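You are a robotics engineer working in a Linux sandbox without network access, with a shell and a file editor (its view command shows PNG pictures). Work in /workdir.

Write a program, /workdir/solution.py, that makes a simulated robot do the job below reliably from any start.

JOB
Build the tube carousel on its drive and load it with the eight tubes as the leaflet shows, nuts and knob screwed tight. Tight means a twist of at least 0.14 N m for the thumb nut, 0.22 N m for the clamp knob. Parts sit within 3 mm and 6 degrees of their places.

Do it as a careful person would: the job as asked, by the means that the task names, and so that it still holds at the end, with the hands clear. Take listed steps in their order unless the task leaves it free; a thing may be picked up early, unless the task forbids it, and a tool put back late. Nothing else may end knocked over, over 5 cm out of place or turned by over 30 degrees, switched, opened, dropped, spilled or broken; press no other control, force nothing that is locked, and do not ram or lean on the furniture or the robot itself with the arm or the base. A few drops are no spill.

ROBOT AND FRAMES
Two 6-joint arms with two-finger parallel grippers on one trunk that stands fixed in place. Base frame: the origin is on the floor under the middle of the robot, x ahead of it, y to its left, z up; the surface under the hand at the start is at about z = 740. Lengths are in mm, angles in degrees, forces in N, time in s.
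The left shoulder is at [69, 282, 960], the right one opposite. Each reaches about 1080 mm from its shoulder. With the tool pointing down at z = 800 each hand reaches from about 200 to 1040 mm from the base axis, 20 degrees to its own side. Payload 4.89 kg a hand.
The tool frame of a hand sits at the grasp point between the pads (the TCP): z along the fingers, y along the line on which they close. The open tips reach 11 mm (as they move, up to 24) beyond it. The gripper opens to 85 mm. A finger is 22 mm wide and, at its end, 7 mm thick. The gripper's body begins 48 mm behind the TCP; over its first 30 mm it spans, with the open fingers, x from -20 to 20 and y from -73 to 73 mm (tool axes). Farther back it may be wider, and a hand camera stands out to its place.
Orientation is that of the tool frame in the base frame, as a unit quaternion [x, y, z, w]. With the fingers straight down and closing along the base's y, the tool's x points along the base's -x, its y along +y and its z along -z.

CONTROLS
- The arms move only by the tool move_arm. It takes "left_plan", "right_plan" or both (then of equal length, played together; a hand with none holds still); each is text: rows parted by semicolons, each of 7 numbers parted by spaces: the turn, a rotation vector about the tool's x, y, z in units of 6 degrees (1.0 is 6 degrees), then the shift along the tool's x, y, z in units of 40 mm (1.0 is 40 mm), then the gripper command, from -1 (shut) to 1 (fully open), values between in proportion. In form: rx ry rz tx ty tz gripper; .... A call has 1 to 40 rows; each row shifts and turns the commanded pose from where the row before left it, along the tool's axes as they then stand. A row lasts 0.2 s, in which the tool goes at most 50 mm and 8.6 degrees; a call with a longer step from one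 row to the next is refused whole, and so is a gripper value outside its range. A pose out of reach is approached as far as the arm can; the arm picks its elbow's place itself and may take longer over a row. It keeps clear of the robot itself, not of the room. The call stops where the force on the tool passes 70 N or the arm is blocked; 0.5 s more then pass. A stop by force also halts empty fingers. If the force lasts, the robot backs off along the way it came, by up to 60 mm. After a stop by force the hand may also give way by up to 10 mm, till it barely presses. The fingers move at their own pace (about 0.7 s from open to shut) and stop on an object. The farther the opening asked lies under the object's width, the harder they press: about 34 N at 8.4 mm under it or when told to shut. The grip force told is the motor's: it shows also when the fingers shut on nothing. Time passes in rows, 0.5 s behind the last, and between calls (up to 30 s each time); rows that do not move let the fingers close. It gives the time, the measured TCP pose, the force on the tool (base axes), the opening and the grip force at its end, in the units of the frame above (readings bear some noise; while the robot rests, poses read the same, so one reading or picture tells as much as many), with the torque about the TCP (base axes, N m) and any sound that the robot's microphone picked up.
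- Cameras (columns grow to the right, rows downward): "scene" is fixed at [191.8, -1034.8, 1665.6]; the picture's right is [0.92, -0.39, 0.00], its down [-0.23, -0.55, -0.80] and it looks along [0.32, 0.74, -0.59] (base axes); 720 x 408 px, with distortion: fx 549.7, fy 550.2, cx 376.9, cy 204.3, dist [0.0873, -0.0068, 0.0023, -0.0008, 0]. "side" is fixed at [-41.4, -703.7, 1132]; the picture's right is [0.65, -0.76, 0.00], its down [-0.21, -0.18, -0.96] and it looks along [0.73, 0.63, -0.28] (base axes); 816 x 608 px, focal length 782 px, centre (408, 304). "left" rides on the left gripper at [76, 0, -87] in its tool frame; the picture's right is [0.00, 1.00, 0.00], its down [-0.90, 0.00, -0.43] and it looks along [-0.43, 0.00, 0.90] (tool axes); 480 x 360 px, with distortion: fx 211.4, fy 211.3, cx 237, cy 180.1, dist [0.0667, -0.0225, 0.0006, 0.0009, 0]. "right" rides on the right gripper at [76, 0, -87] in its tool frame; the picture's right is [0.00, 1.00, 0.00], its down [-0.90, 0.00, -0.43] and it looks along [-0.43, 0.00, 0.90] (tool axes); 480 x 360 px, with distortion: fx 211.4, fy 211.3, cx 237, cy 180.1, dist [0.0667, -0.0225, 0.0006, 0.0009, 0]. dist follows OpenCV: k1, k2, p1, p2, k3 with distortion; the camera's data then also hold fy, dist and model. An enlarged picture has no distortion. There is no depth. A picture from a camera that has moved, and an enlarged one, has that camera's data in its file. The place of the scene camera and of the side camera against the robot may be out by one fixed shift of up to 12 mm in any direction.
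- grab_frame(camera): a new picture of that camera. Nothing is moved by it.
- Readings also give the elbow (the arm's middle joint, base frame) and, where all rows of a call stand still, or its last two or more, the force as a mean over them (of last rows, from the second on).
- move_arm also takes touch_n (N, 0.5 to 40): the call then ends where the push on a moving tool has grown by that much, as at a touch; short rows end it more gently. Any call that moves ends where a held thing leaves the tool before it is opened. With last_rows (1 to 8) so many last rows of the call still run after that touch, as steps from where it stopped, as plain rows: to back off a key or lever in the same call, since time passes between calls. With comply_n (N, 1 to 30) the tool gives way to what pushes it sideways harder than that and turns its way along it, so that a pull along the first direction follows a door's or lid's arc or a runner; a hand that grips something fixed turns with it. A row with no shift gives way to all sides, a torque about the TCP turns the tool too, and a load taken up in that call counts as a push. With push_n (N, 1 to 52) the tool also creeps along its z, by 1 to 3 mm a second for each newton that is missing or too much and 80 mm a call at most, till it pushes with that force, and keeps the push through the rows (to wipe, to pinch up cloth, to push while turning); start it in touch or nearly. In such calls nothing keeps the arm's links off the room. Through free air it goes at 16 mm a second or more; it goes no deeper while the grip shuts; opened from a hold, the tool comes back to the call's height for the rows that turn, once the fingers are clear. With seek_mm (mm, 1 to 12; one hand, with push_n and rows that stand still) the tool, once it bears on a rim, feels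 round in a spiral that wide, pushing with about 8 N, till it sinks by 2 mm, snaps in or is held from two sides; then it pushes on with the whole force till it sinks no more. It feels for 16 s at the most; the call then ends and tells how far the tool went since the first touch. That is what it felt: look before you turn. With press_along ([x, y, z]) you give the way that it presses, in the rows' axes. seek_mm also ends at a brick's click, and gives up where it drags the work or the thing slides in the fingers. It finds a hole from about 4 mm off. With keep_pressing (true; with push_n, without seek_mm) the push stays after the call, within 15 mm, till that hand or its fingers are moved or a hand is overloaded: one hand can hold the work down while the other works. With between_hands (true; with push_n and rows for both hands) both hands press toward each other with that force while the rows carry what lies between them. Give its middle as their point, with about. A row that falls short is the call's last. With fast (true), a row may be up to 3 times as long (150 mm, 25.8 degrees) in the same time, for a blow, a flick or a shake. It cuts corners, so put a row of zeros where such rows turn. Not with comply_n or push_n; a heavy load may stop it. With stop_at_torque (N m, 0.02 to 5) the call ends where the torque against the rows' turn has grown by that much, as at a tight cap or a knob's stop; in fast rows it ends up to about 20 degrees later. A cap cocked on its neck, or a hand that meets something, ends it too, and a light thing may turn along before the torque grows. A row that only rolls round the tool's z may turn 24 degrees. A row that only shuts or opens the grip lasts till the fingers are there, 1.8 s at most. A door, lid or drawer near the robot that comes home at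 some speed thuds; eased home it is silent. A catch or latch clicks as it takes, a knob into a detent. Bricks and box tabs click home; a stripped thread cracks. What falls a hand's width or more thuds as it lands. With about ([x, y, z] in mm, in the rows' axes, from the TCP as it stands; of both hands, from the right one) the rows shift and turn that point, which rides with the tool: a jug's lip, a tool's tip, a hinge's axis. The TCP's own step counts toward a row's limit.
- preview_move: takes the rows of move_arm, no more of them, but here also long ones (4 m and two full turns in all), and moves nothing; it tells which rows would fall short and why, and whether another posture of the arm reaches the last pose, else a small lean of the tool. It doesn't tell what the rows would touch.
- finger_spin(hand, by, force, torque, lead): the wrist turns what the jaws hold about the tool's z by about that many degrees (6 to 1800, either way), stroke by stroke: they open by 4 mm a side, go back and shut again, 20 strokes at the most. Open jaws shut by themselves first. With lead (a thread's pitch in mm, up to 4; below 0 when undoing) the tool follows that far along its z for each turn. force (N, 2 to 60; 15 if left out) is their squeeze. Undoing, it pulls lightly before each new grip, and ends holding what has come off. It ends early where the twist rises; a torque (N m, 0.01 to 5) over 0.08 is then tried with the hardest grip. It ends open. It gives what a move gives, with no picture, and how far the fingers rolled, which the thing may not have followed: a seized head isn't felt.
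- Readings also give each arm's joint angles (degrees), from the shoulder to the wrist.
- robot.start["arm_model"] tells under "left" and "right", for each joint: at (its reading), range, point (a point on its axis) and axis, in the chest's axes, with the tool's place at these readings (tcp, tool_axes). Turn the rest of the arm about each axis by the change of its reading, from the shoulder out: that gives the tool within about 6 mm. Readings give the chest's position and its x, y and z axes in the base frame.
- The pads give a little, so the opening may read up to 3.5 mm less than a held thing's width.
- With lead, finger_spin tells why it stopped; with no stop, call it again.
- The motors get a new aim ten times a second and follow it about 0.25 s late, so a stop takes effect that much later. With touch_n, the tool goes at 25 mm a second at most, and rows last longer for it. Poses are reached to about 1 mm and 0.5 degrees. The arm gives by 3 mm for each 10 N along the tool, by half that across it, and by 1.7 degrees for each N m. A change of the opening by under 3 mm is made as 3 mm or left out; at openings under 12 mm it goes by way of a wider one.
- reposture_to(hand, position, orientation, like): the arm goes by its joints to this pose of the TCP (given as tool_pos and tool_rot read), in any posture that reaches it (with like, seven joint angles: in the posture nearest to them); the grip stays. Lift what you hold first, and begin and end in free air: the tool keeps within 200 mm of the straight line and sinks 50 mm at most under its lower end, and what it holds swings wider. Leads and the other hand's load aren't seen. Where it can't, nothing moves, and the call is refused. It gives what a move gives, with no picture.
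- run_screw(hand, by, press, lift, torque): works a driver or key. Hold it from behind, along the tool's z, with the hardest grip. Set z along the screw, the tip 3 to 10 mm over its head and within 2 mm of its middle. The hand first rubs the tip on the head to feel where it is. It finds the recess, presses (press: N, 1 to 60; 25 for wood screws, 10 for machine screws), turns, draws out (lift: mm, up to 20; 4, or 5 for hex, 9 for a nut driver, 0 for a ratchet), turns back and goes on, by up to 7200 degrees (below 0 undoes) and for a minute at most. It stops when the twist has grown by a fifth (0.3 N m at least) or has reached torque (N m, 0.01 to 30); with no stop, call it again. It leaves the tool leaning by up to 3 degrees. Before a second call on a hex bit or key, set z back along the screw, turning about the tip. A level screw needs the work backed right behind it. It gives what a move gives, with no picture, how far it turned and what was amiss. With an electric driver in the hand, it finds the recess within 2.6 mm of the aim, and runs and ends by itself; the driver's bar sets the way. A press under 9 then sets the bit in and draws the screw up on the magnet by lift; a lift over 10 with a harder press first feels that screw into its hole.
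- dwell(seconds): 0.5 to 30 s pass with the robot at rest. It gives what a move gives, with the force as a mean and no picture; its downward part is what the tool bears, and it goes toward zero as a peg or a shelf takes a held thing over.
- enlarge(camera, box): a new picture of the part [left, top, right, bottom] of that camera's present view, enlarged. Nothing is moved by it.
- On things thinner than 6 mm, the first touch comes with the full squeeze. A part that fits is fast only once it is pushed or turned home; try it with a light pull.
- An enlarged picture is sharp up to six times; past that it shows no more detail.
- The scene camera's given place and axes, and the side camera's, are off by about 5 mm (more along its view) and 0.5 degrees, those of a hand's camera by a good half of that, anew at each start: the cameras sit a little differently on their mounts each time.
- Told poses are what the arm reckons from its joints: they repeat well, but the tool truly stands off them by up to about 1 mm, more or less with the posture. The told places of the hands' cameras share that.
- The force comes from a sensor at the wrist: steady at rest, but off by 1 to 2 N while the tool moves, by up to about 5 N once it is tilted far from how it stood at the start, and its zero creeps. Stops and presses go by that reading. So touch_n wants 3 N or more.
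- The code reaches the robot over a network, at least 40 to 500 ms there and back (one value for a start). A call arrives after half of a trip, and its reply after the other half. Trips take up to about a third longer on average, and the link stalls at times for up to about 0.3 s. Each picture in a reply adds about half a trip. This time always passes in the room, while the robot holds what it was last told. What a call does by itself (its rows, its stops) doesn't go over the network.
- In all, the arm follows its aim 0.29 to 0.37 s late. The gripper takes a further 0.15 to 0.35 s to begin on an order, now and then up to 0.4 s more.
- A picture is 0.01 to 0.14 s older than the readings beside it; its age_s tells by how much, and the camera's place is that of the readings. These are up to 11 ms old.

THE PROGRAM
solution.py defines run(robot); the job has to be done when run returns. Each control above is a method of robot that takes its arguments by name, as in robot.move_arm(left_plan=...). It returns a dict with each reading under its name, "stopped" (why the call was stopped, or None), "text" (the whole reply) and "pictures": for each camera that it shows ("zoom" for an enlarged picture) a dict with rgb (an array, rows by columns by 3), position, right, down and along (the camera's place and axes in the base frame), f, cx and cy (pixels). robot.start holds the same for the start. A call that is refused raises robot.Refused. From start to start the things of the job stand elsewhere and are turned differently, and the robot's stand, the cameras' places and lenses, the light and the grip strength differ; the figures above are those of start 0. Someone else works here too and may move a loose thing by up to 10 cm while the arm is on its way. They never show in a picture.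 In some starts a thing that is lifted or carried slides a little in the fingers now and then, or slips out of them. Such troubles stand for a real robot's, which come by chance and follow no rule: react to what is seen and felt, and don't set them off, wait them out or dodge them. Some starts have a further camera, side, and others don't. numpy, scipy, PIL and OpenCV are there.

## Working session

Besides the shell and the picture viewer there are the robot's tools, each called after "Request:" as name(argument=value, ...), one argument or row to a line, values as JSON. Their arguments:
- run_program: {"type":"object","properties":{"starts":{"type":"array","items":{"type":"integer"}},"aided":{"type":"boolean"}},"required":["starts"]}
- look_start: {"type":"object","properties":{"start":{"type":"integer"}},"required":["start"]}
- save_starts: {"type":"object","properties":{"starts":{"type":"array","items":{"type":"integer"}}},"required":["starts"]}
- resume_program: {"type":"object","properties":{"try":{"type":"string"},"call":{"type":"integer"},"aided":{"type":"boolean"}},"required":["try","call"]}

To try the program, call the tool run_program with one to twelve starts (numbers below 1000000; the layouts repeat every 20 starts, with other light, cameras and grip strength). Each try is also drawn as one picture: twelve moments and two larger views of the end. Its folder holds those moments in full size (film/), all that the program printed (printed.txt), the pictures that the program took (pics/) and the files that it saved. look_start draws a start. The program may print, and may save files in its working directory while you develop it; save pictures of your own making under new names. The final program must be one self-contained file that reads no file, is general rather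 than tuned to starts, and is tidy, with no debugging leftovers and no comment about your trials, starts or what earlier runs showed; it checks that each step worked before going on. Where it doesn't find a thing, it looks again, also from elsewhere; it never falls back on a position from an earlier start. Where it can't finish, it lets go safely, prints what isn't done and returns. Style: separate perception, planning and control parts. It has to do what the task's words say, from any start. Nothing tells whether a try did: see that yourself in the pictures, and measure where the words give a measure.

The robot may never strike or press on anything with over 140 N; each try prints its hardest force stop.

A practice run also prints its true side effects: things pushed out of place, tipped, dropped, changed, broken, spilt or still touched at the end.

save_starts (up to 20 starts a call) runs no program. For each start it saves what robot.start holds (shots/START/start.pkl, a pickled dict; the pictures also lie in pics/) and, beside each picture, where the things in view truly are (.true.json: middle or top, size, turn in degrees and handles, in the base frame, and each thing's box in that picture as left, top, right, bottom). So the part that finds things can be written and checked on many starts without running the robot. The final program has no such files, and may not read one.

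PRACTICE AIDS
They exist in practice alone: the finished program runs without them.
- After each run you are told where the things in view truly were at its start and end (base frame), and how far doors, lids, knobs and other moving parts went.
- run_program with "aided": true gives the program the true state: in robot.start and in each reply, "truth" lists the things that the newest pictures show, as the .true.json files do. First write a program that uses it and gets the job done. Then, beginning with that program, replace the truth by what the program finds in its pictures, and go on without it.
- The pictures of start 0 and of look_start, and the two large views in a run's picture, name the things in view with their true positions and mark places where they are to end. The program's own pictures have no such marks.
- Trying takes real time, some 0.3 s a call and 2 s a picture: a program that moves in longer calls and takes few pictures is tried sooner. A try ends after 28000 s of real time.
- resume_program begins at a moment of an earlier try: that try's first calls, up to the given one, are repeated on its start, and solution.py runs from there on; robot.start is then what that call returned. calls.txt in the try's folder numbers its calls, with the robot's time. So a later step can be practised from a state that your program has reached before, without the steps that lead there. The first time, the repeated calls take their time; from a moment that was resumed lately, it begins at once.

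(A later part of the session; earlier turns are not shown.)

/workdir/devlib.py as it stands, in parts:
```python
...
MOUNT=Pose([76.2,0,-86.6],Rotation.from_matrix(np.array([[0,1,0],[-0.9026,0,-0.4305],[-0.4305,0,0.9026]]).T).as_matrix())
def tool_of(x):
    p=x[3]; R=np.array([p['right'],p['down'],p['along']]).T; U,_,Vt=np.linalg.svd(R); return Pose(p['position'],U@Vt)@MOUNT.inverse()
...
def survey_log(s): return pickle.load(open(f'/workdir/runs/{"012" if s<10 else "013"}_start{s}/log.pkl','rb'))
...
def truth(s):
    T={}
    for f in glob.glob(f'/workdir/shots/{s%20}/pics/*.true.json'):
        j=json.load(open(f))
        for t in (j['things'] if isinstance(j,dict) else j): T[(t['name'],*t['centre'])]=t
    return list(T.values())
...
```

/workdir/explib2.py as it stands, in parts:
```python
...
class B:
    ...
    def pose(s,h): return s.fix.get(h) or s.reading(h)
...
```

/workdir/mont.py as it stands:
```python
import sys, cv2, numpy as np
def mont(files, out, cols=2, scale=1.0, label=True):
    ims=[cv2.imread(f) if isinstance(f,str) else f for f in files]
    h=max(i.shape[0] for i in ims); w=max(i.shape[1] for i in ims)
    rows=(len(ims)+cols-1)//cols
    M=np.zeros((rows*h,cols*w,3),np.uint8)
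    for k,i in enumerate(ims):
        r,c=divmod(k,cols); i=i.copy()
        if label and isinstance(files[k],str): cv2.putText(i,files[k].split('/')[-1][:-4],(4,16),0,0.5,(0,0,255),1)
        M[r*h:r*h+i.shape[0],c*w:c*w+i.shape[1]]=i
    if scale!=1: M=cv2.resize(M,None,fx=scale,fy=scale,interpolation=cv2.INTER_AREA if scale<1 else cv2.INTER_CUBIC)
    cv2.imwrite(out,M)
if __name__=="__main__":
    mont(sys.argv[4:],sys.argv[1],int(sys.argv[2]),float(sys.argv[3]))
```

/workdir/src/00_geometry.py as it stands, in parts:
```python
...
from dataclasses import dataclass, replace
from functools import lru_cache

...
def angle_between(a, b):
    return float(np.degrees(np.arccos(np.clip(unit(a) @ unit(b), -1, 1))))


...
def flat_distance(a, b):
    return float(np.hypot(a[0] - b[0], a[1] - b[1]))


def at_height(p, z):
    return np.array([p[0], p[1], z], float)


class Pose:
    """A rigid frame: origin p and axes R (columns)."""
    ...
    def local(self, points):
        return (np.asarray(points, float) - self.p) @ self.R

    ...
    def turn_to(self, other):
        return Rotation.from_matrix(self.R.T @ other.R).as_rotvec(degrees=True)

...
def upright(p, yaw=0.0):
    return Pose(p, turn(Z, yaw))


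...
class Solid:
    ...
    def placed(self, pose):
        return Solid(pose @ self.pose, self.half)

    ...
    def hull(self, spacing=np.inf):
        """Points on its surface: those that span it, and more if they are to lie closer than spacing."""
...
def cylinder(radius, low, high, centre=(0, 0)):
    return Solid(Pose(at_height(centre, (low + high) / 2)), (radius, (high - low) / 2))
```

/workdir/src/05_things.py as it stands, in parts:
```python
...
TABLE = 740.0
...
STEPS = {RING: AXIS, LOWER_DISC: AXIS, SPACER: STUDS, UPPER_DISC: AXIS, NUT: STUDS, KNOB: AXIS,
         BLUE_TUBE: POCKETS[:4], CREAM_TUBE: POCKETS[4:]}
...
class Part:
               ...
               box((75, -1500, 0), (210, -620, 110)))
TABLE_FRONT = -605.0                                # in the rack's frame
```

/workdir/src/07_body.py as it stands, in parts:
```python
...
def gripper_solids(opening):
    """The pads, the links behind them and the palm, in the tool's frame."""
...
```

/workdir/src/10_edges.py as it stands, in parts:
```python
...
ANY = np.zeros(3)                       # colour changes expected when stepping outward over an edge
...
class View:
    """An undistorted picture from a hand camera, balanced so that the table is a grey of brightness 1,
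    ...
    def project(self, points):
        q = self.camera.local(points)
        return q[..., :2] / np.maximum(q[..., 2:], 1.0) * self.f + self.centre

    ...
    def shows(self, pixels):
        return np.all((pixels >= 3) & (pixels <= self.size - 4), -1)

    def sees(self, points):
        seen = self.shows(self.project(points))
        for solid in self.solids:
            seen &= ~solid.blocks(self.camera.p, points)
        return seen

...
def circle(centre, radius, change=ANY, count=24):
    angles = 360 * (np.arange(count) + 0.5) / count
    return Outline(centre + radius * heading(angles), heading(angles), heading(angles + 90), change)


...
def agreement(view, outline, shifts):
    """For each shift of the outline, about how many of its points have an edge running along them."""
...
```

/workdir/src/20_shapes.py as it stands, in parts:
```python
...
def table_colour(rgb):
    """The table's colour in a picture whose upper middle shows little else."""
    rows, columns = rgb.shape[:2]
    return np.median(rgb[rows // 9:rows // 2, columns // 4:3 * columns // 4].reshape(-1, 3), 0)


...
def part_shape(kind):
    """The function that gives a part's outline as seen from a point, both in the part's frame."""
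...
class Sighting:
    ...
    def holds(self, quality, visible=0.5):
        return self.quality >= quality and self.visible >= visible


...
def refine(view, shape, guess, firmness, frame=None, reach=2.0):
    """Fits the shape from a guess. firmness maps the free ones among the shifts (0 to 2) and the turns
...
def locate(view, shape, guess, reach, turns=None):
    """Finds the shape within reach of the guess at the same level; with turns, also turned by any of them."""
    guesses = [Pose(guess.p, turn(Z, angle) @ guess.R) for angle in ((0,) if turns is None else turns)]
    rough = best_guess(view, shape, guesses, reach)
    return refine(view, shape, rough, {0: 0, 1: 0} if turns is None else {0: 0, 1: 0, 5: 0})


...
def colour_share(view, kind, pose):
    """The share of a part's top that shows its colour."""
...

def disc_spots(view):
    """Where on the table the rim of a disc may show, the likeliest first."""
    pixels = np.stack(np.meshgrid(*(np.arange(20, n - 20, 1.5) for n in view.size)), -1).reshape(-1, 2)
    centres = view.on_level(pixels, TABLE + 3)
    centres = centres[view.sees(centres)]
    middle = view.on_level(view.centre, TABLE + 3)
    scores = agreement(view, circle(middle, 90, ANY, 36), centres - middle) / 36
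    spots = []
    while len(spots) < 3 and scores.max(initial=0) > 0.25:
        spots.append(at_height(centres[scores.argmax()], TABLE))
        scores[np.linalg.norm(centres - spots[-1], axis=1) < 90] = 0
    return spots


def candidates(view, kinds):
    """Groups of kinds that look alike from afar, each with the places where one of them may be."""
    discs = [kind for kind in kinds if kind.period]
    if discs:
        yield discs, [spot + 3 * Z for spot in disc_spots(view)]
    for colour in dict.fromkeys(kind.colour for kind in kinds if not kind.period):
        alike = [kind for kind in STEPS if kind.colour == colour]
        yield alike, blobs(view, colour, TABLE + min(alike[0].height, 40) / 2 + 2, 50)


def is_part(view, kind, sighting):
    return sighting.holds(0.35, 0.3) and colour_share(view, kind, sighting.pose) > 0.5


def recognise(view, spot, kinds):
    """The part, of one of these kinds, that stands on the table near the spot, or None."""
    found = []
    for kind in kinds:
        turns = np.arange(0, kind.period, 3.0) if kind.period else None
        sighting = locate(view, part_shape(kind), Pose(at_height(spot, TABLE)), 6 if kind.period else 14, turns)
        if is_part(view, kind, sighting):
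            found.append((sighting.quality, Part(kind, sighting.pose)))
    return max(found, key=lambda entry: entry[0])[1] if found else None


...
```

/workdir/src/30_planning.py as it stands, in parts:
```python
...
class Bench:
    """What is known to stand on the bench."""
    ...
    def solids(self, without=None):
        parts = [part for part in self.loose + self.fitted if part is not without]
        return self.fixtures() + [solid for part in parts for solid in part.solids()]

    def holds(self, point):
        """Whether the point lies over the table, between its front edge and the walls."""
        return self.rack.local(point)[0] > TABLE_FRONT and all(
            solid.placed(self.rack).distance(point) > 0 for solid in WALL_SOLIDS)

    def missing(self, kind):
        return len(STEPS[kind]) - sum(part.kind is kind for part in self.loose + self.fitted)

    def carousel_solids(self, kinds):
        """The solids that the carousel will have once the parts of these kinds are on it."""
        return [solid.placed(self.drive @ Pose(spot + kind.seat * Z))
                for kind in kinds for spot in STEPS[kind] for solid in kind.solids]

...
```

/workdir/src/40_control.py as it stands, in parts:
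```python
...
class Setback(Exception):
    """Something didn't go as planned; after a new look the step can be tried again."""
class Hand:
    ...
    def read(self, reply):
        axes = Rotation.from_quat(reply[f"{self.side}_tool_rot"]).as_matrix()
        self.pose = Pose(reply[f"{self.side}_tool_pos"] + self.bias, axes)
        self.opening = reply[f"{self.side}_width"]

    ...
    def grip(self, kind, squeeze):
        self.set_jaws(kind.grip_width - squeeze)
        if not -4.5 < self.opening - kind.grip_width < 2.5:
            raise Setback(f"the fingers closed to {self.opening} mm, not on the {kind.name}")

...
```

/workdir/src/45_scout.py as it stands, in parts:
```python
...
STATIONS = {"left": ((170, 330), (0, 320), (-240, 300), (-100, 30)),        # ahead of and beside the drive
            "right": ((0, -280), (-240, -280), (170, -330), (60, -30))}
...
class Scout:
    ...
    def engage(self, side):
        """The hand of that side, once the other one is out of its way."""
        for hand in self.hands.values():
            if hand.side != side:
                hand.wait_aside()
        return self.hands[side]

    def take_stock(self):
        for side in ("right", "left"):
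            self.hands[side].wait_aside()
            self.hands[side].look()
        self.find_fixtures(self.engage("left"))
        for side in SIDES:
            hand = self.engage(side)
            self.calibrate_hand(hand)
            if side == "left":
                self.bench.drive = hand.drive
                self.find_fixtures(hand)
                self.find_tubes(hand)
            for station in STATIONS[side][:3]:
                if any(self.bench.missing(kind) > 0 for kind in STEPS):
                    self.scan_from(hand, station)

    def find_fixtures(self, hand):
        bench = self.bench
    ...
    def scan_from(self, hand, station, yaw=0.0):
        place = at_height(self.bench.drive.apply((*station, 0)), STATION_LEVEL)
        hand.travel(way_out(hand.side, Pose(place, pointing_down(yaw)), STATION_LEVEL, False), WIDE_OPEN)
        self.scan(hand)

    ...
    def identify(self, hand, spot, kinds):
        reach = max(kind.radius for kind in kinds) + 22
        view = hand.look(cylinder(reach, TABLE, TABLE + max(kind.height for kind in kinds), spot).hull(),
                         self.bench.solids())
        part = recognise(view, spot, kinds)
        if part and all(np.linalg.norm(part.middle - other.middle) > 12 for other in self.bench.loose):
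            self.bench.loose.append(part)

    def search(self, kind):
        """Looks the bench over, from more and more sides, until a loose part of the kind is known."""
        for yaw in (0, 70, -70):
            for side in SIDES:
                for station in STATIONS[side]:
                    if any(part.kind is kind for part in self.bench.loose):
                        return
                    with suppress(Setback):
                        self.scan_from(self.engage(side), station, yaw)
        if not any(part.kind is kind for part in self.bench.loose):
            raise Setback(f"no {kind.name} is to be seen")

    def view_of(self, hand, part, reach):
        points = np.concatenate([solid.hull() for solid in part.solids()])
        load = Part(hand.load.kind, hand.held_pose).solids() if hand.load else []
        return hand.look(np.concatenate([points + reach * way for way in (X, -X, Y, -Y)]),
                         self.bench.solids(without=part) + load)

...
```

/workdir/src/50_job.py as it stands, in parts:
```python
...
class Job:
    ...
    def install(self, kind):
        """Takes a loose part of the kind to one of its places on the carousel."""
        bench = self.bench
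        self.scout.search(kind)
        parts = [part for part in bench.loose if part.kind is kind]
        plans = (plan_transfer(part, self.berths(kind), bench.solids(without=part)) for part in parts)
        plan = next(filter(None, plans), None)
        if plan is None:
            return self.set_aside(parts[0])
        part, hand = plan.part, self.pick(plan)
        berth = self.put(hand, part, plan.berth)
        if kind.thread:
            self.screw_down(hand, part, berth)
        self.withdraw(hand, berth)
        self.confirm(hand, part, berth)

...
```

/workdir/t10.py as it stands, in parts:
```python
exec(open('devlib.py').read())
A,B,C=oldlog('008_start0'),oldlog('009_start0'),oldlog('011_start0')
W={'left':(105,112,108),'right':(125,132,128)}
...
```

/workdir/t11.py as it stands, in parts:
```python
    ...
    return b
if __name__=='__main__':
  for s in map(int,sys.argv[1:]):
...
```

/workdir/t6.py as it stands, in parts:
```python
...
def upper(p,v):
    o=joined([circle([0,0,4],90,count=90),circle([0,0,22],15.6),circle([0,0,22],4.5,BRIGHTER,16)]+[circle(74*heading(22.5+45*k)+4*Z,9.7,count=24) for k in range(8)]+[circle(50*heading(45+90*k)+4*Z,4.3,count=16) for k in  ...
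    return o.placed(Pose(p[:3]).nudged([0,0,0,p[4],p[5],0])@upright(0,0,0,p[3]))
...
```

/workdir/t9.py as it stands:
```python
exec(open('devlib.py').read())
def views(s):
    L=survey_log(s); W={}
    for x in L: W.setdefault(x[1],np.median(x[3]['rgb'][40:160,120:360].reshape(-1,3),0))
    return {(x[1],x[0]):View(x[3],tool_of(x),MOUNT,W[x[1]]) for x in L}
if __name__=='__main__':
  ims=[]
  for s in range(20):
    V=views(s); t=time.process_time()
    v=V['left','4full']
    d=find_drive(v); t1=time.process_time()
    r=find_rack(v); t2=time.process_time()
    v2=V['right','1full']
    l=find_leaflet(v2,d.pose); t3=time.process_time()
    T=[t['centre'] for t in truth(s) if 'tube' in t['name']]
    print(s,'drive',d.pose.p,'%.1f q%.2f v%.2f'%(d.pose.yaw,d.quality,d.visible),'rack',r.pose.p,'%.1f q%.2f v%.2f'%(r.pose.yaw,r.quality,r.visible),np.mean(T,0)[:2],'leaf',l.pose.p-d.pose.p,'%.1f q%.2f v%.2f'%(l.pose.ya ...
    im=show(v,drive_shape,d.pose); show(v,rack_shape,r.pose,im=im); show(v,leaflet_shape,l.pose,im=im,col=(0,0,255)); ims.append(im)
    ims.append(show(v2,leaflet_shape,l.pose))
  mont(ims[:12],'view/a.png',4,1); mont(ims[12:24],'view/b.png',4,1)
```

```bash
cd /workdir && cat >> devlib.py <<'EOF'
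import sys
def views(s):
    L=survey_log(s); W={}
    for x in L: W.setdefault(x[1],table_colour(x[3]['rgb']))
    return {(x[1],x[0]):View(x[3],tool_of(x),MOUNT,W[x[1]]) for x in L}
KN={'thrust ring':RING,'lower disc':LOWER_DISC,'spacer':SPACER,'upper disc':UPPER_DISC,'thumb nut':NUT,'clamp knob':KNOB,'blue-capped broth tube':BLUE_TUBE,'cream-capped saline tube':CREAM_TUBE}
def true_bench(s):
    b=Bench(); TT=truth(s)
    T=np.mean([t['centre'] for t in TT if 'tube' in t['name']],0); T[2]=740
    b.rack=Pose(T); b.drive=Pose(T-(165,235,0))
    b.leaflet=upright(*pickle.load(open('/workdir/leaf.pkl','rb'))[s%20])
    b.loose=[Part(KN[t['name']],upright([*t['centre'][:2],t['foot_top_z'][0]],t['yaw'])) for t in TT if t['name'] in KN]
    return b
EOF
sed -i "1s/.*/exec(open('devlib.py').read())/" t12.py
python3 - <<'EOF'
s=open('/workdir/t11.py').read(); open('/workdir/t11.py','w').write("exec(open('devlib.py').read())\n"+s[s.index("if __name__=='__main__'"):])
EOF
(python3 t12.py 0 1 2 3 4 5 6 7 8 9 > /tmp/a.txt 2>&1 & python3 t12.py 10 11 12 13 14 15 16 17 18 19 > /tmp/b.txt 2>&1; wait); cat /tmp/a.txt /tmp/b.txt | cut -c1-420
```

```text
0 leaflet [5.11 2.7  0.  ] -0.1 q0.88 v0.53 rack [3.59 1.13 0.  ] q0.63 v0.67 drive q0.83 missing {} not matched [] rej [('l2', 'black', 946, 196), ('l2', 'black', 942, 43), ('l1', 'black', 938, 210), ('l1', 'black', 900, 15), ('l0', 'grey', 751, -218), ('l0', 'grey', 945, 247), ('l0', 'grey', 924, 521), ('r1', 'grey', 923, 229)]
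1 leaflet [3.07 1.18 0.  ] -1.5 q0.82 v0.48 rack [-1.34 -0.73  0.  ] q0.60 v0.72 drive q0.88 missing {} not matched [] rej [('l1', 'black', 929, 213), ('l1', 'black', 944, 433), ('l0', 'grey', 936, 250), ('l0', 'grey', 922, 523)]
2 leaflet [-0.37  4.72  0.  ] 0.5 q0.76 v0.47 rack [-4.41 -0.14  0.  ] q0.57 v0.72 drive q0.86 missing {} not matched [] rej [('l2', 'black', 812, 49), ('l1', 'black', 1031, 125), ('l0', 'grey', 941, 306)]
3 leaflet [2.85 5.08 0.  ] -0.8 q0.92 v0.54 rack [-0.27  2.46  0.  ] q0.56 v0.89 drive q0.87 missing {} not matched [] rej [('l2', 'black', 916, 216), ('l1', 'black', 910, 239), ('l1', 'black', 692, -8), ('l0', 'grey', 872, 207), ('l0', 'grey', 694, -63), ('l0', 'grey', 899, 527), ('r0', 'grey', 765, -735)]
4 leaflet [ 9.86 -2.04  0.  ] -0.2 q0.98 v0.54 rack [ 1.19 -1.42  0.  ] q0.65 v0.87 drive q0.83 missing {} not matched [('thrust ring', array([ 410., -129.]))] rej [('l2', 'black', 915, 203), ('l2', 'black', 908, 71), ('l2', 'black', 774, -39), ('l1', 'black', 913, 215), ('l1', 'orange', 861, 143), ('l0', 'grey', 877, 150), ('l0', 'grey', 896, 517), ('l0', 'grey', 896, 263)]
5 leaflet [5.11 2.92 0.  ] -0.3 q0.98 v0.55 rack [-1.01  1.32  0.  ] q0.56 v0.89 drive q0.81 missing {} not matched [] rej [('l1', 'black', 863, 0), ('l0', 'grey', 863, 214), ('l0', 'grey', 889, 518), ('l0', 'grey', 674, -199)]
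6 leaflet [-2.34  4.9   0.  ] -1.3 q0.76 v0.53 rack [-3.73 -1.67  0.  ] q0.62 v0.89 drive q0.87 missing {} not matched [] rej [('l1', 'black', 906, 218), ('l1', 'black', 697, -61), ('l0', 'grey', 870, 203), ('l0', 'grey', 877, 516), ('l0', 'grey', 693, -70)]
7 leaflet [0.07 4.44 0.  ] -1.5 q0.76 v0.44 rack [-1.95  4.69  0.  ] q0.60 v0.70 drive q0.74 missing {'thumb nut': 1} not matched [] rej [('l2', 'black', 796, 2), ('l1', 'black', 747, 19), ('l1', 'black', 926, 214), ('l0', 'grey', 863, 147), ('l0', 'grey', 935, 307)]
8 leaflet [-0.56 -0.12  0.  ] -1.3 q0.82 v0.51 rack [-0.58 -0.7   0.  ] q0.60 v0.67 drive q0.87 missing {} not matched [] rej [('l2', 'black', 984, 1), ('l1', 'black', 908, 4), ('l1', 'black', 928, 214)]
9 leaflet [-5.77 -0.78  0.  ] -0.2 q0.82 v0.51 rack [-5.79 -7.64  0.  ] q0.43 v0.90 drive q0.57 missing {} not matched [('upper disc', array([ 624., -205.]))] rej [('l1', 'black', 903, 231), ('l1', 'black', 858, 13), ('l0', 'grey', 868, 145), ('l0', 'grey', 874, 492)]
10 leaflet [ 1.82 -0.68  0.  ] -1.1 q0.81 v0.53 rack [ 1.74 -1.95  0.  ] q0.61 v0.89 drive q0.87 missing {} not matched [] rej [('l2', 'black', 913, 165), ('l2', 'black', 884, 504), ('l2', 'black', 900, -13), ('l1', 'black', 912, 216), ('l1', 'black', 854, -6), ('l0', 'grey', 871, 496), ('l0', 'grey', 924, 211), ('l0', 'grey', 644, -186), ('l0', 'brass', 424, -146)]
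11 leaflet [-3.01  3.61  0.  ] -1.8 q0.56 v0.54 rack [ 3.09 -1.5   0.  ] q0.60 v0.67 drive q0.83 missing {} not matched [] rej [('l2', 'black', 939, 141), ('l2', 'brass', 755, -84), ('l1', 'black', 932, 210), ('l0', 'grey', 743, -218), ('l0', 'brass', 460, -161), ('r1', 'grey', 819, -2)]
12 leaflet [-3.73  0.22  0.  ] -0.7 q0.69 v0.55 rack [-1.85  1.01  0.  ] q0.59 v0.89 drive q0.83 missing {} not matched [] rej [('l2', 'black', 909, 212), ('l2', 'black', 767, -38), ('l2', 'black', 957, 12), ('l1', 'black', 891, 224), ('l1', 'black', 877, 26), ('l0', 'grey', 693, -76), ('l0', 'grey', 693, -219), ('l0', 'grey', 895, 222), ('l0', 'brass', 370, -120), ('r1', 'grey', 881, 232)]
13 leaflet [-0.44  1.2   0.  ] -0.9 q1.00 v0.55 rack [-5.84 -6.18  0.  ] q0.49 v0.90 drive q0.77 missing {} not matched [] rej [('l2', 'black', 761, -26), ('l1', 'black', 904, 235), ('l1', 'black', 697, -18), ('l0', 'grey', 863, 207), ('l0', 'grey', 863, 490)]
14 leaflet [-2.39 -2.91  0.  ] -0.0 q1.00 v0.53 rack [-3.56 -0.65  0.  ] q0.57 v0.90 drive q0.86 missing {} not matched [] rej [('l2', 'black', 911, 168), ('l2', 'black', 951, -8), ('l2', 'black', 763, -65), ('l1', 'black', 875, 6), ('l1', 'black', 913, 224), ('l0', 'grey', 909, 218), ('l0', 'grey', 884, 508)]
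15 leaflet [-4.87  1.99  0.  ] -0.4 q0.98 v0.55 rack [-1.41  0.75  0.  ] q0.63 v0.89 drive q0.86 missing {} not matched [] rej [('l2', 'black', 915, 214), ('l2', 'black', 905, 80), ('l2', 'black', 774, -68), ('l1', 'black', 910, 223), ('l1', 'orange', 873, 153), ('l0', 'black', 917, 215), ('l0', 'black', 891, 520)]
16 leaflet [ 2.59 -2.66  0.  ] 0.5 q0.81 v0.43 rack [-0.19 -2.41  0.  ] q0.61 v0.71 drive q0.91 missing {'clamp knob': -1} not matched [('upper disc', array([ 700., -155.]))] rej [('l1', 'black', 938, 433), ('l1', 'black', 943, 255), ('l0', 'grey', 943, 260), ('l0', 'grey', 543, 114)]
17 leaflet [-2.33  2.48  0.  ] 0.3 q0.90 v0.52 rack [-4.77  2.45  0.  ] q0.53 v0.94 drive q0.74 missing {} not matched [('thrust ring', array([482., -81.])), ('upper disc', array([ 650., -161.])), ('thumb nut', array([473., 145.]))] rej [('l1', 'black', 698, 20), ('l0', 'grey', 883, 542), ('l0', 'grey', 922, 312)]
18 leaflet [-2.86 -4.86  0.  ] 0.5 q0.93 v0.56 rack [0.8  0.57 0.  ] q0.54 v0.87 drive q0.66 missing {} not matched [('thrust ring', array([467.,  76.])), ('lower disc', array([614., 190.])), ('upper disc', array([ 647., -210.])), ('thumb nut', array([730.,   4.]))] rej [('l2', 'black', 956, 37), ('l2', 'black', 918, 210), ('l1', 'black', 869, 54), ('l1', 'black', 692, -10), ('l0', 'grey', 877, 254), ('l0', 'grey', 8
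19 leaflet [ 4.27 -1.15  0.  ] -0.7 q0.97 v0.54 rack [1.36 4.27 0.  ] q0.65 v0.87 drive q0.62 missing {'thrust ring': 1, 'thumb nut': -1} not matched [('thrust ring', array([450., 155.])), ('upper disc', array([ 619., -179.]))] rej [('l2', 'black', 884, 165), ('l2', 'black', 903, 69), ('l1', 'black', 688, -24), ('l1', 'black', 896, 209), ('l0', 'grey', 877, 201), ('l0', 'grey', 890, 520)]
```

```bash
cd /workdir && cat > t13.py <<'EOF'
exec(open('devlib.py').read())
hs=lambda v:[x.placed(v.tool) for x in gripper_solids(86)]
ims=[]; tr=[]; fa=[]
for s in range(20):
    V=views(s); b=true_bench(s); T=[p for p in b.loose if p.kind.period]; b.loose=[p for p in b.loose if p.kind in TUBES]
    for h,t in (('left','1'),('left','0'),('right','1'),('right','0')):
        v=V[h,t+'full']; v.solids=b.solids()+hs(v)
        for spot in disc_spots(v):
            sc=agreement(v,circle(spot+3*Z,90,ANY,36),np.zeros((1,3)))[0]/36
            m=[p for p in T if flat_distance(p.pose.p,spot)<15]
            q=refine(v,lambda eye:circle(3*Z,90,ANY,48),Pose(spot),{0:0,1:0},reach=4)
            if m: tr.append((s,h[0]+t,m[0].kind.name[0],round(sc,2),round(q.quality,2)))
            elif b.holds(spot+3*Z): fa.append((round(sc,2),round(q.quality,2)))
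for k,st in (('l','l'),('u','r')):
    print(k,[(s,max(((x[3],x[4]) for x in tr if x[0]==s and x[2]==k and x[1][0]==st),default=None)) for s in range(20)])
print(sorted(fa)[-25:]); print(sorted(q for _,q in fa)[-25:],len(fa))
for s,kinds in ((16,(KNOB,)),(19,(RING,NUT))):
    V=views(s); b=true_bench(s); b.loose=[p for p in b.loose if p.kind in TUBES]
    for h,t in (('left','2'),('left','1'),('left','0'),('right','1'),('right','0')):
        v=V[h,t+'full']; v.solids=b.solids()+hs(v)
        for ks,spots in candidates(v,kinds):
            for spot in spots:
                if b.holds(spot) and v.sees(spot[None])[0]:
                    z=max((V[h,t+k] for k in ('a','b','c','full')),key=lambda z:z.shows(z.project(cylinder(kinds[0].radius+5,740,780,spot).hull())).mean()*1000+z.f/10)
                    z.solids=b.solids()+hs(z)
                    print(s,h,t,spot,[(k.name,'%.2f %.2f %.2f'%(g.quality,g.visible,colour_share(z,k,g.pose))) for k in ks for g in [locate(z,part_shape(k),Pose(at_height(spot,740)),14)]])
                    u=z.project(spot); ims.append(cv2.resize(cv2.getRectSubPix(z.rgb[:,:,::-1].copy(),(60,60),tuple(u)),(240,240)))
mont(ims,'view/a.png',6,1)
EOF
python3 t13.py | sed 's/np.float[0-9]*//g'
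```

```text
l [(0, ((0.96), (0.44))), (1, ((0.94), (0.6))), (2, ((0.93), (0.96))), (3, ((0.93), (0.73))), (4, ((0.93), (0.46))), (5, ((0.94), (0.79))), (6, ((0.87), (0.62))), (7, ((0.9), (0.5))), (8, ((0.92), (0.6))), (9, ((0.94), (0.96))), (10, ((0.95), (0.54))), (11, ((0.9), (0.52))), (12, ((0.87), (0.56))), (13, ((0.93), (0.9))), (14, ((0.98), (0.92))), (15, ((0.97), (0.77))), (16, ((0.9), (0.56))), (17, ((0.89), (0.98))), (18, ((0.95), (0.83))), (19, ((0.74), (0.54)))]
u [(0, ((0.6), (0.67))), (1, ((0.69), (0.75))), (2, ((0.36), (0.72))), (3, ((0.48), (0.81))), (4, ((0.5), (0.71))), (5, ((0.47), (0.69))), (6, ((0.64), (0.81))), (7, ((0.59), (0.78))), (8, ((0.67), (0.92))), (9, ((0.43), (0.54))), (10, ((0.62), (0.77))), (11, ((0.54), (0.85))), (12, ((0.65), (0.79))), (13, ((0.74), (0.88))), (14, ((0.65), (0.68))), (15, ((0.58), (0.79))), (16, ((0.66), (0.74))), (17, ((0.71), (0.9))), (18, ((0.75), (0.85))), (19, ((0.6), (0.7)))]
[((0.32), (0.21)), ((0.32), (0.25)), ((0.33), 0.0), ((0.33), 0.0), ((0.33), 0.0), ((0.33), 0.0), ((0.33), 0.0), ((0.33), (0.22)), ((0.34), (0.38)), ((0.35), 0.0), ((0.35), 0.0), ((0.35), 0.0), ((0.35), (0.29)), ((0.36), 0.0), ((0.36), 0.0), ((0.37), 0.0), ((0.4), 0.0), ((0.41), (0.61)), ((0.42), 0.0), ((0.42), (0.52)), ((0.44), 0.0), ((0.45), 0.0), ((0.54), (0.73)), ((0.56), (0.82)), ((0.68), (0.53))]
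[0.0, 0.0, 0.0, 0.0, 0.0, 0.0, 0.0, 0.0, (0.21), (0.22), (0.22), (0.22), (0.24), (0.25), (0.27), (0.27), (0.29), (0.31), (0.35), (0.38), (0.52), (0.53), (0.61), (0.73), (0.82)] 90
16 right 0 [ 488.71 -774.92  753.  ] [('clamp knob', '0.64 0.54 1.00')]
16 right 0 [ 422.18 -209.79  753.  ] [('clamp knob', '0.88 1.00 1.00')]
19 left 1 [460.21 153.22 748.  ] [('thrust ring', '0.71 0.25 1.00'), ('thumb nut', '0.50 0.38 1.00')]
19 left 0 [448.14 152.12 748.  ] [('thrust ring', '0.68 1.00 1.00'), ('thumb nut', '0.22 1.00 1.00')]
19 left 0 [446.7  -74.12 748.  ] [('thrust ring', '0.00 1.00 0.17'), ('thumb nut', '0.92 1.00 1.00')]
19 left 0 [440.92  26.75 748.  ] [('thrust ring', '0.11 1.00 0.25'), ('thumb nut', '0.88 1.00 1.00')]
19 right 1 [ 770.48 -395.11  748.  ] [('thrust ring', '0.11 1.00 0.17'), ('thumb nut', '0.88 1.00 1.00')]
19 right 0 [445.94 156.7  748.  ] [('thrust ring', '0.84 1.00 1.00'), ('thumb nut', '0.35 1.00 1.00')]
19 right 0 [439.04  37.12 748.  ] [('thrust ring', '0.12 1.00 0.25'), ('thumb nut', '0.92 1.00 1.00')]
19 right 0 [445.22 -61.58 748.  ] [('thrust ring', '0.00 1.00 0.17'), ('thumb nut', '0.86 1.00 1.00')]
19 right 0 [ 392.93 -214.02  748.  ] [('thrust ring', '0.00 1.00 0.00'), ('thumb nut', '0.75 1.00 1.00')]
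19 right 0 [ 768.81 -394.57  748.  ] [('thrust ring', '0.16 1.00 0.25'), ('thumb nut', '0.97 1.00 1.00')]
```

View /workdir/view/a.png

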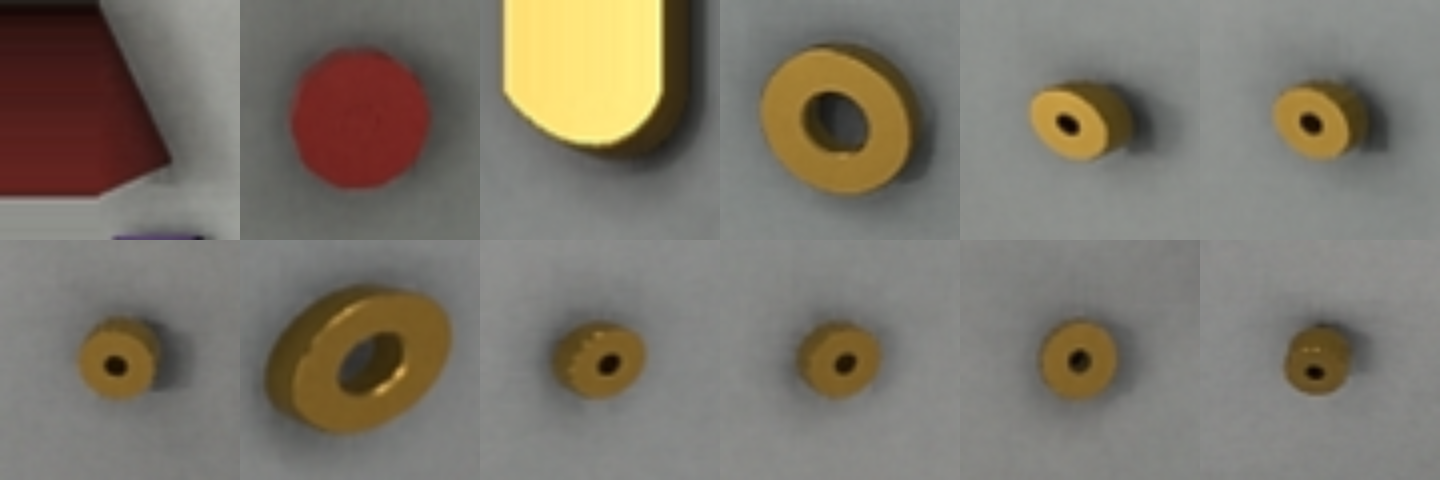

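```bash
cd /workdir && python3 - <<'EOF'
p='src/20_shapes.py'; s=open(p).read()
s=s.replace('''        spots.append(at_height(centres[scores.argmax()], TABLE))
        scores[np.linalg.norm(centres - spots[-1], axis=1) < 90] = 0
    return spots
''','''        spots.append(centres[scores.argmax()])
        scores[np.linalg.norm(centres - spots[-1], axis=1) < 90] = 0
    rim = circle(0 * Z, 90, ANY, 48)
    return [spot for spot in spots if refine(view, lambda eye: rim, Pose(spot), {0: 0, 1: 0}, reach=4).holds(0.35)]
''')
s=s.replace("[spot + 3 * Z for spot in disc_spots(view)]","disc_spots(view)")
s=s.replace('''        if is_part(view, kind, sighting):
            found''','''        if is_part(view, kind, sighting) and sighting.holds(0.35 if kind.period else 0.45, 0.72):
            found''')
open(p,'w').write(s)
p='src/30_planning.py'; s=open(p).read()
s=s.replace('''        """Whether the point lies over the table, between its front edge and the walls."""
        return self.rack.local(point)[0] > TABLE_FRONT and all(''','''        """Whether the point lies over the table, between its edges and the walls."""
        return np.all(self.rack.local(point)[:2] > TABLE_EDGES) and all(''')
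open(p,'w').write(s)
p='src/05_things.py'; s=open(p).read()
s=s.replace("TABLE_FRONT = -605.0                                # in the rack's frame","TABLE_EDGES = (-605, -920)                          # front and right, in the rack's frame")
open(p,'w').write(s)
p='src/45_scout.py'; s=open(p).read()
s=s.replace('''            for station in STATIONS[side][:3]:
                if any(self.bench.missing(kind) > 0 for kind in STEPS):
                    self.scan_from(hand, station)
''','''            for station in STATIONS[side][:3]:
                if not self.bench.complete():
                    self.scan_from(hand, station)
        self.search(self.bench.complete, yaws=(0,))
''')
a=s.index('    def search('); b=s.index('    def view_of')
s=s[:a]+'''    def search(self, found, yaws=(0, 70, -70)):
        """Looks the bench over, from more and more sides, until found() holds."""
        for yaw, side in product(yaws, SIDES):
            for station in reversed(STATIONS[side]):
                if found():
                    return
                with suppress(Setback):
                    self.scan_from(self.engage(side), station, yaw)

'''+s[b:]
s=s.replace("all(np.linalg.norm(part.middle - other.middle) > 12 for other in self.bench.loose)","all(np.linalg.norm(part.middle - other.middle) > 0.8 * (part.kind.radius + other.kind.radius)\n                        for other in self.bench.loose)")
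open(p,'w').write(s)
p='src/30_planning.py'; s=open(p).read()
s=s.replace('''    def carousel_solids(''','''    def complete(self):
        return all(self.missing(kind) <= 0 for kind in STEPS)

    def stock(self, kind):
        return [part for part in self.loose if part.kind is kind]

    def carousel_solids(''')
open(p,'w').write(s)
p='src/50_job.py'; s=open(p).read()
s=s.replace('''        self.scout.search(kind)
        parts = [part for part in bench.loose if part.kind is kind]
''','''        self.scout.search(lambda: bench.stock(kind))
        parts = bench.stock(kind)
        if not parts:
            raise Setback(f"no {kind.name} is to be seen")
''')
open(p,'w').write(s)
EOF
sed -i 's/^from functools import lru_cache$/from functools import lru_cache\nfrom itertools import product/' src/00_geometry.py
cat > dev_tail.py <<'EOF'


# ---------------- development tracer ----------------
import pickle as _pk, time as _time, traceback as _tb, os as _os
np.set_printoptions(precision=2, suppress=True, linewidth=200)
_T = {'n': 0, 'clock': 0.0, 'file': None, 'log': [], 'k': 0, 'cpu': 0}
def _tr(*a):
    _T['file'].write('%d %.0f ' % (_T['n'], _T['clock']) + ' '.join(str(x) for x in a) + '\n'); _T['file'].flush()
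class _Rec:
    def __init__(s, robot): s._r = robot; s.start = robot.start; s.Refused = robot.Refused
    def __getattr__(s, name):
        f = getattr(s._r, name)
        def call(**kw):
            r = f(**kw); _T['n'] += 1; _T['clock'] = r.get('clock', _T['clock'])
            rec = {k: v for k, v in r.items() if k != 'pictures'}
            rec['pictures'] = {c: {**{k: v for k, v in p.items() if k != 'rgb'}, 'jpg': cv2.imencode('.jpg', np.asarray(p['rgb']), [1, 97])[1]} for c, p in (r.get('pictures') or {}).items()}
            _T['log'].append((name, kw, rec))
            if name != 'enlarge':
                h = kw.get('hand') or ('left' if 'left_plan' in kw else 'right')
                known = ('tool_pos', 'tool_rot', 'force', 'ft_torque', 'width', 'joint', 'elbow', 'chest', 'clock', 'truth')
                extra = [l[:200] for l in r['text'].split('\n') if l and not any(k in l.split(':')[0] for k in known)]
                R = Rotation.from_quat(r[h + '_tool_rot']).as_matrix()
                _tr('   ', name[:4], h[0], len(kw.get(h + '_plan', '').split(';')), {k: v for k, v in kw.items() if 'plan' not in k and k not in ('hand', 'press_along')} or '', r[h + '_tool_pos'], 'q6', r[h + '_joint angles'][-1], 'tilt %.0f' % angle_between(R[:, 2], -Z), 'F', r[h + '_force'], 'w', r[h + '_width'], r[h + '_finger_force'], extra or '')
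            return r
        return call
def _overlay(view, shape, s, tag):
    im = view.rgb[:, :, ::-1].copy(); o = shape(s.pose.local(view.camera.p)).placed(s.pose)
    for u, ok in zip(view.project(o.points), view.sees(o.points)):
        if np.all(np.abs(u) < 5000): cv2.circle(im, tuple(int(round(a * 16)) for a in u), 12, (0, 255, 0) if ok else (0, 0, 255), -1, cv2.LINE_AA, 4)
    cv2.putText(im, '%d %s q%.2f v%.2f' % (_T['n'], tag, s.quality, s.visible), (4, 14), 0, .5, (0, 255, 255), 1)
    _T['log'].append(('overlay', (_T['n'], tag), cv2.imencode('.jpg', im, [1, 88])[1]))
_locate, _in_grip, _part_shape, _calibrate, _plan = locate, locate_in_grip, part_shape, calibrate, plan_transfer
def part_shape(kind):
    f = _part_shape(kind); f.kind = kind; return f
def locate(view, shape, guess, reach, turns=None):
    s = _locate(view, shape, guess, reach, turns); kind = getattr(shape, 'kind', None); tag = kind.name if kind else shape.__name__
    if shape is not screw_shape: _tr('  locate', tag, s.pose.p, 'moved', (s.pose.p - guess.p)[:2], 'yaw %.2f q%.2f v%.2f' % (s.pose.yaw, s.quality, s.visible), 'col %.2f' % colour_share(view, kind, s.pose) if kind else '')
    _overlay(view, shape, s, tag); return s
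def locate_in_grip(view, kind, guess):
    s = _in_grip(view, kind, guess)
    _tr('  in grip', kind.name, 'shift', s.pose.p - guess.p, 'turn', guess.turn_to(s.pose), 'in tool', view.tool.local(s.pose.p), 'q%.2f v%.2f' % (s.quality, s.visible))
    _overlay(view, part_shape(kind), s, 'grip ' + kind.name); return s
def calibrate(screws, drive):
    m, d, e = _calibrate(screws, drive); _tr('  calibrate', len(screws), CAMERA.local(m.p), CAMERA.turn_to(m), d.p, 'yaw %.2f err %.3f' % (d.yaw, e)); return m, d, e
def plan_transfer(part, berths, solids):
    p = _plan(part, berths, solids)
    _tr(' plan', part.kind.name, part.pose.p, p and (p.side, 'tilt %.0f' % angle_between(p.grip.axis, -Z), p.lift, 'cost %.0f' % p.cost, p.berth.pose.p)); return p
def _wrap(cls, name):
    f = getattr(cls, name)
    def g(self, *a, **k):
        _tr(name.upper(), *[x.name if isinstance(x, Kind) else x.kind.name if isinstance(x, Part) else x.pose.p if isinstance(x, Berth) else '' for x in a])
        try: return f(self, *a, **k)
        except Setback as e:
            if not getattr(e, 'told', 0): _tr('SETBACK', e); e.told = 1
            raise
    setattr(cls, name, g)
for _c, _n in ((Job, 'install'), (Job, 'put'), (Job, 'lower'), (Job, 'screw_down'), (Job, 'confirm'), (Job, 'regroup'), (Job, 'set_aside'), (Scout, 'scan'), (Scout, 'take_stock'), (Hand, 'seek')): _wrap(_c, _n)
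_run = run
def run(robot):
    _T['file'] = open('trace.txt', 'w'); t0 = _time.time()
    try: _run(_Rec(robot))
    except Exception: _tr(_tb.format_exc()); raise
    finally:
        _tr('END real %.0f cpu %.0f' % (_time.time() - t0, _time.process_time()))
        _pk.dump(({k: v for k, v in robot.start.items()}, _T['log']), open('rec.pkl', 'wb'))
EOF
cat > build.sh <<'EOF'
#!/bin/bash
cd /workdir; cat src/*.py > solution.py; [ "$1" = dev ] && cat dev_tail.py >> solution.py; [ -n "$2" ] && cat $2 >> solution.py; python3 -c "import solution" && wc -l solution.py
EOF
chmod +x build.sh; ./build.sh dev
```

```text
1539 solution.py
```

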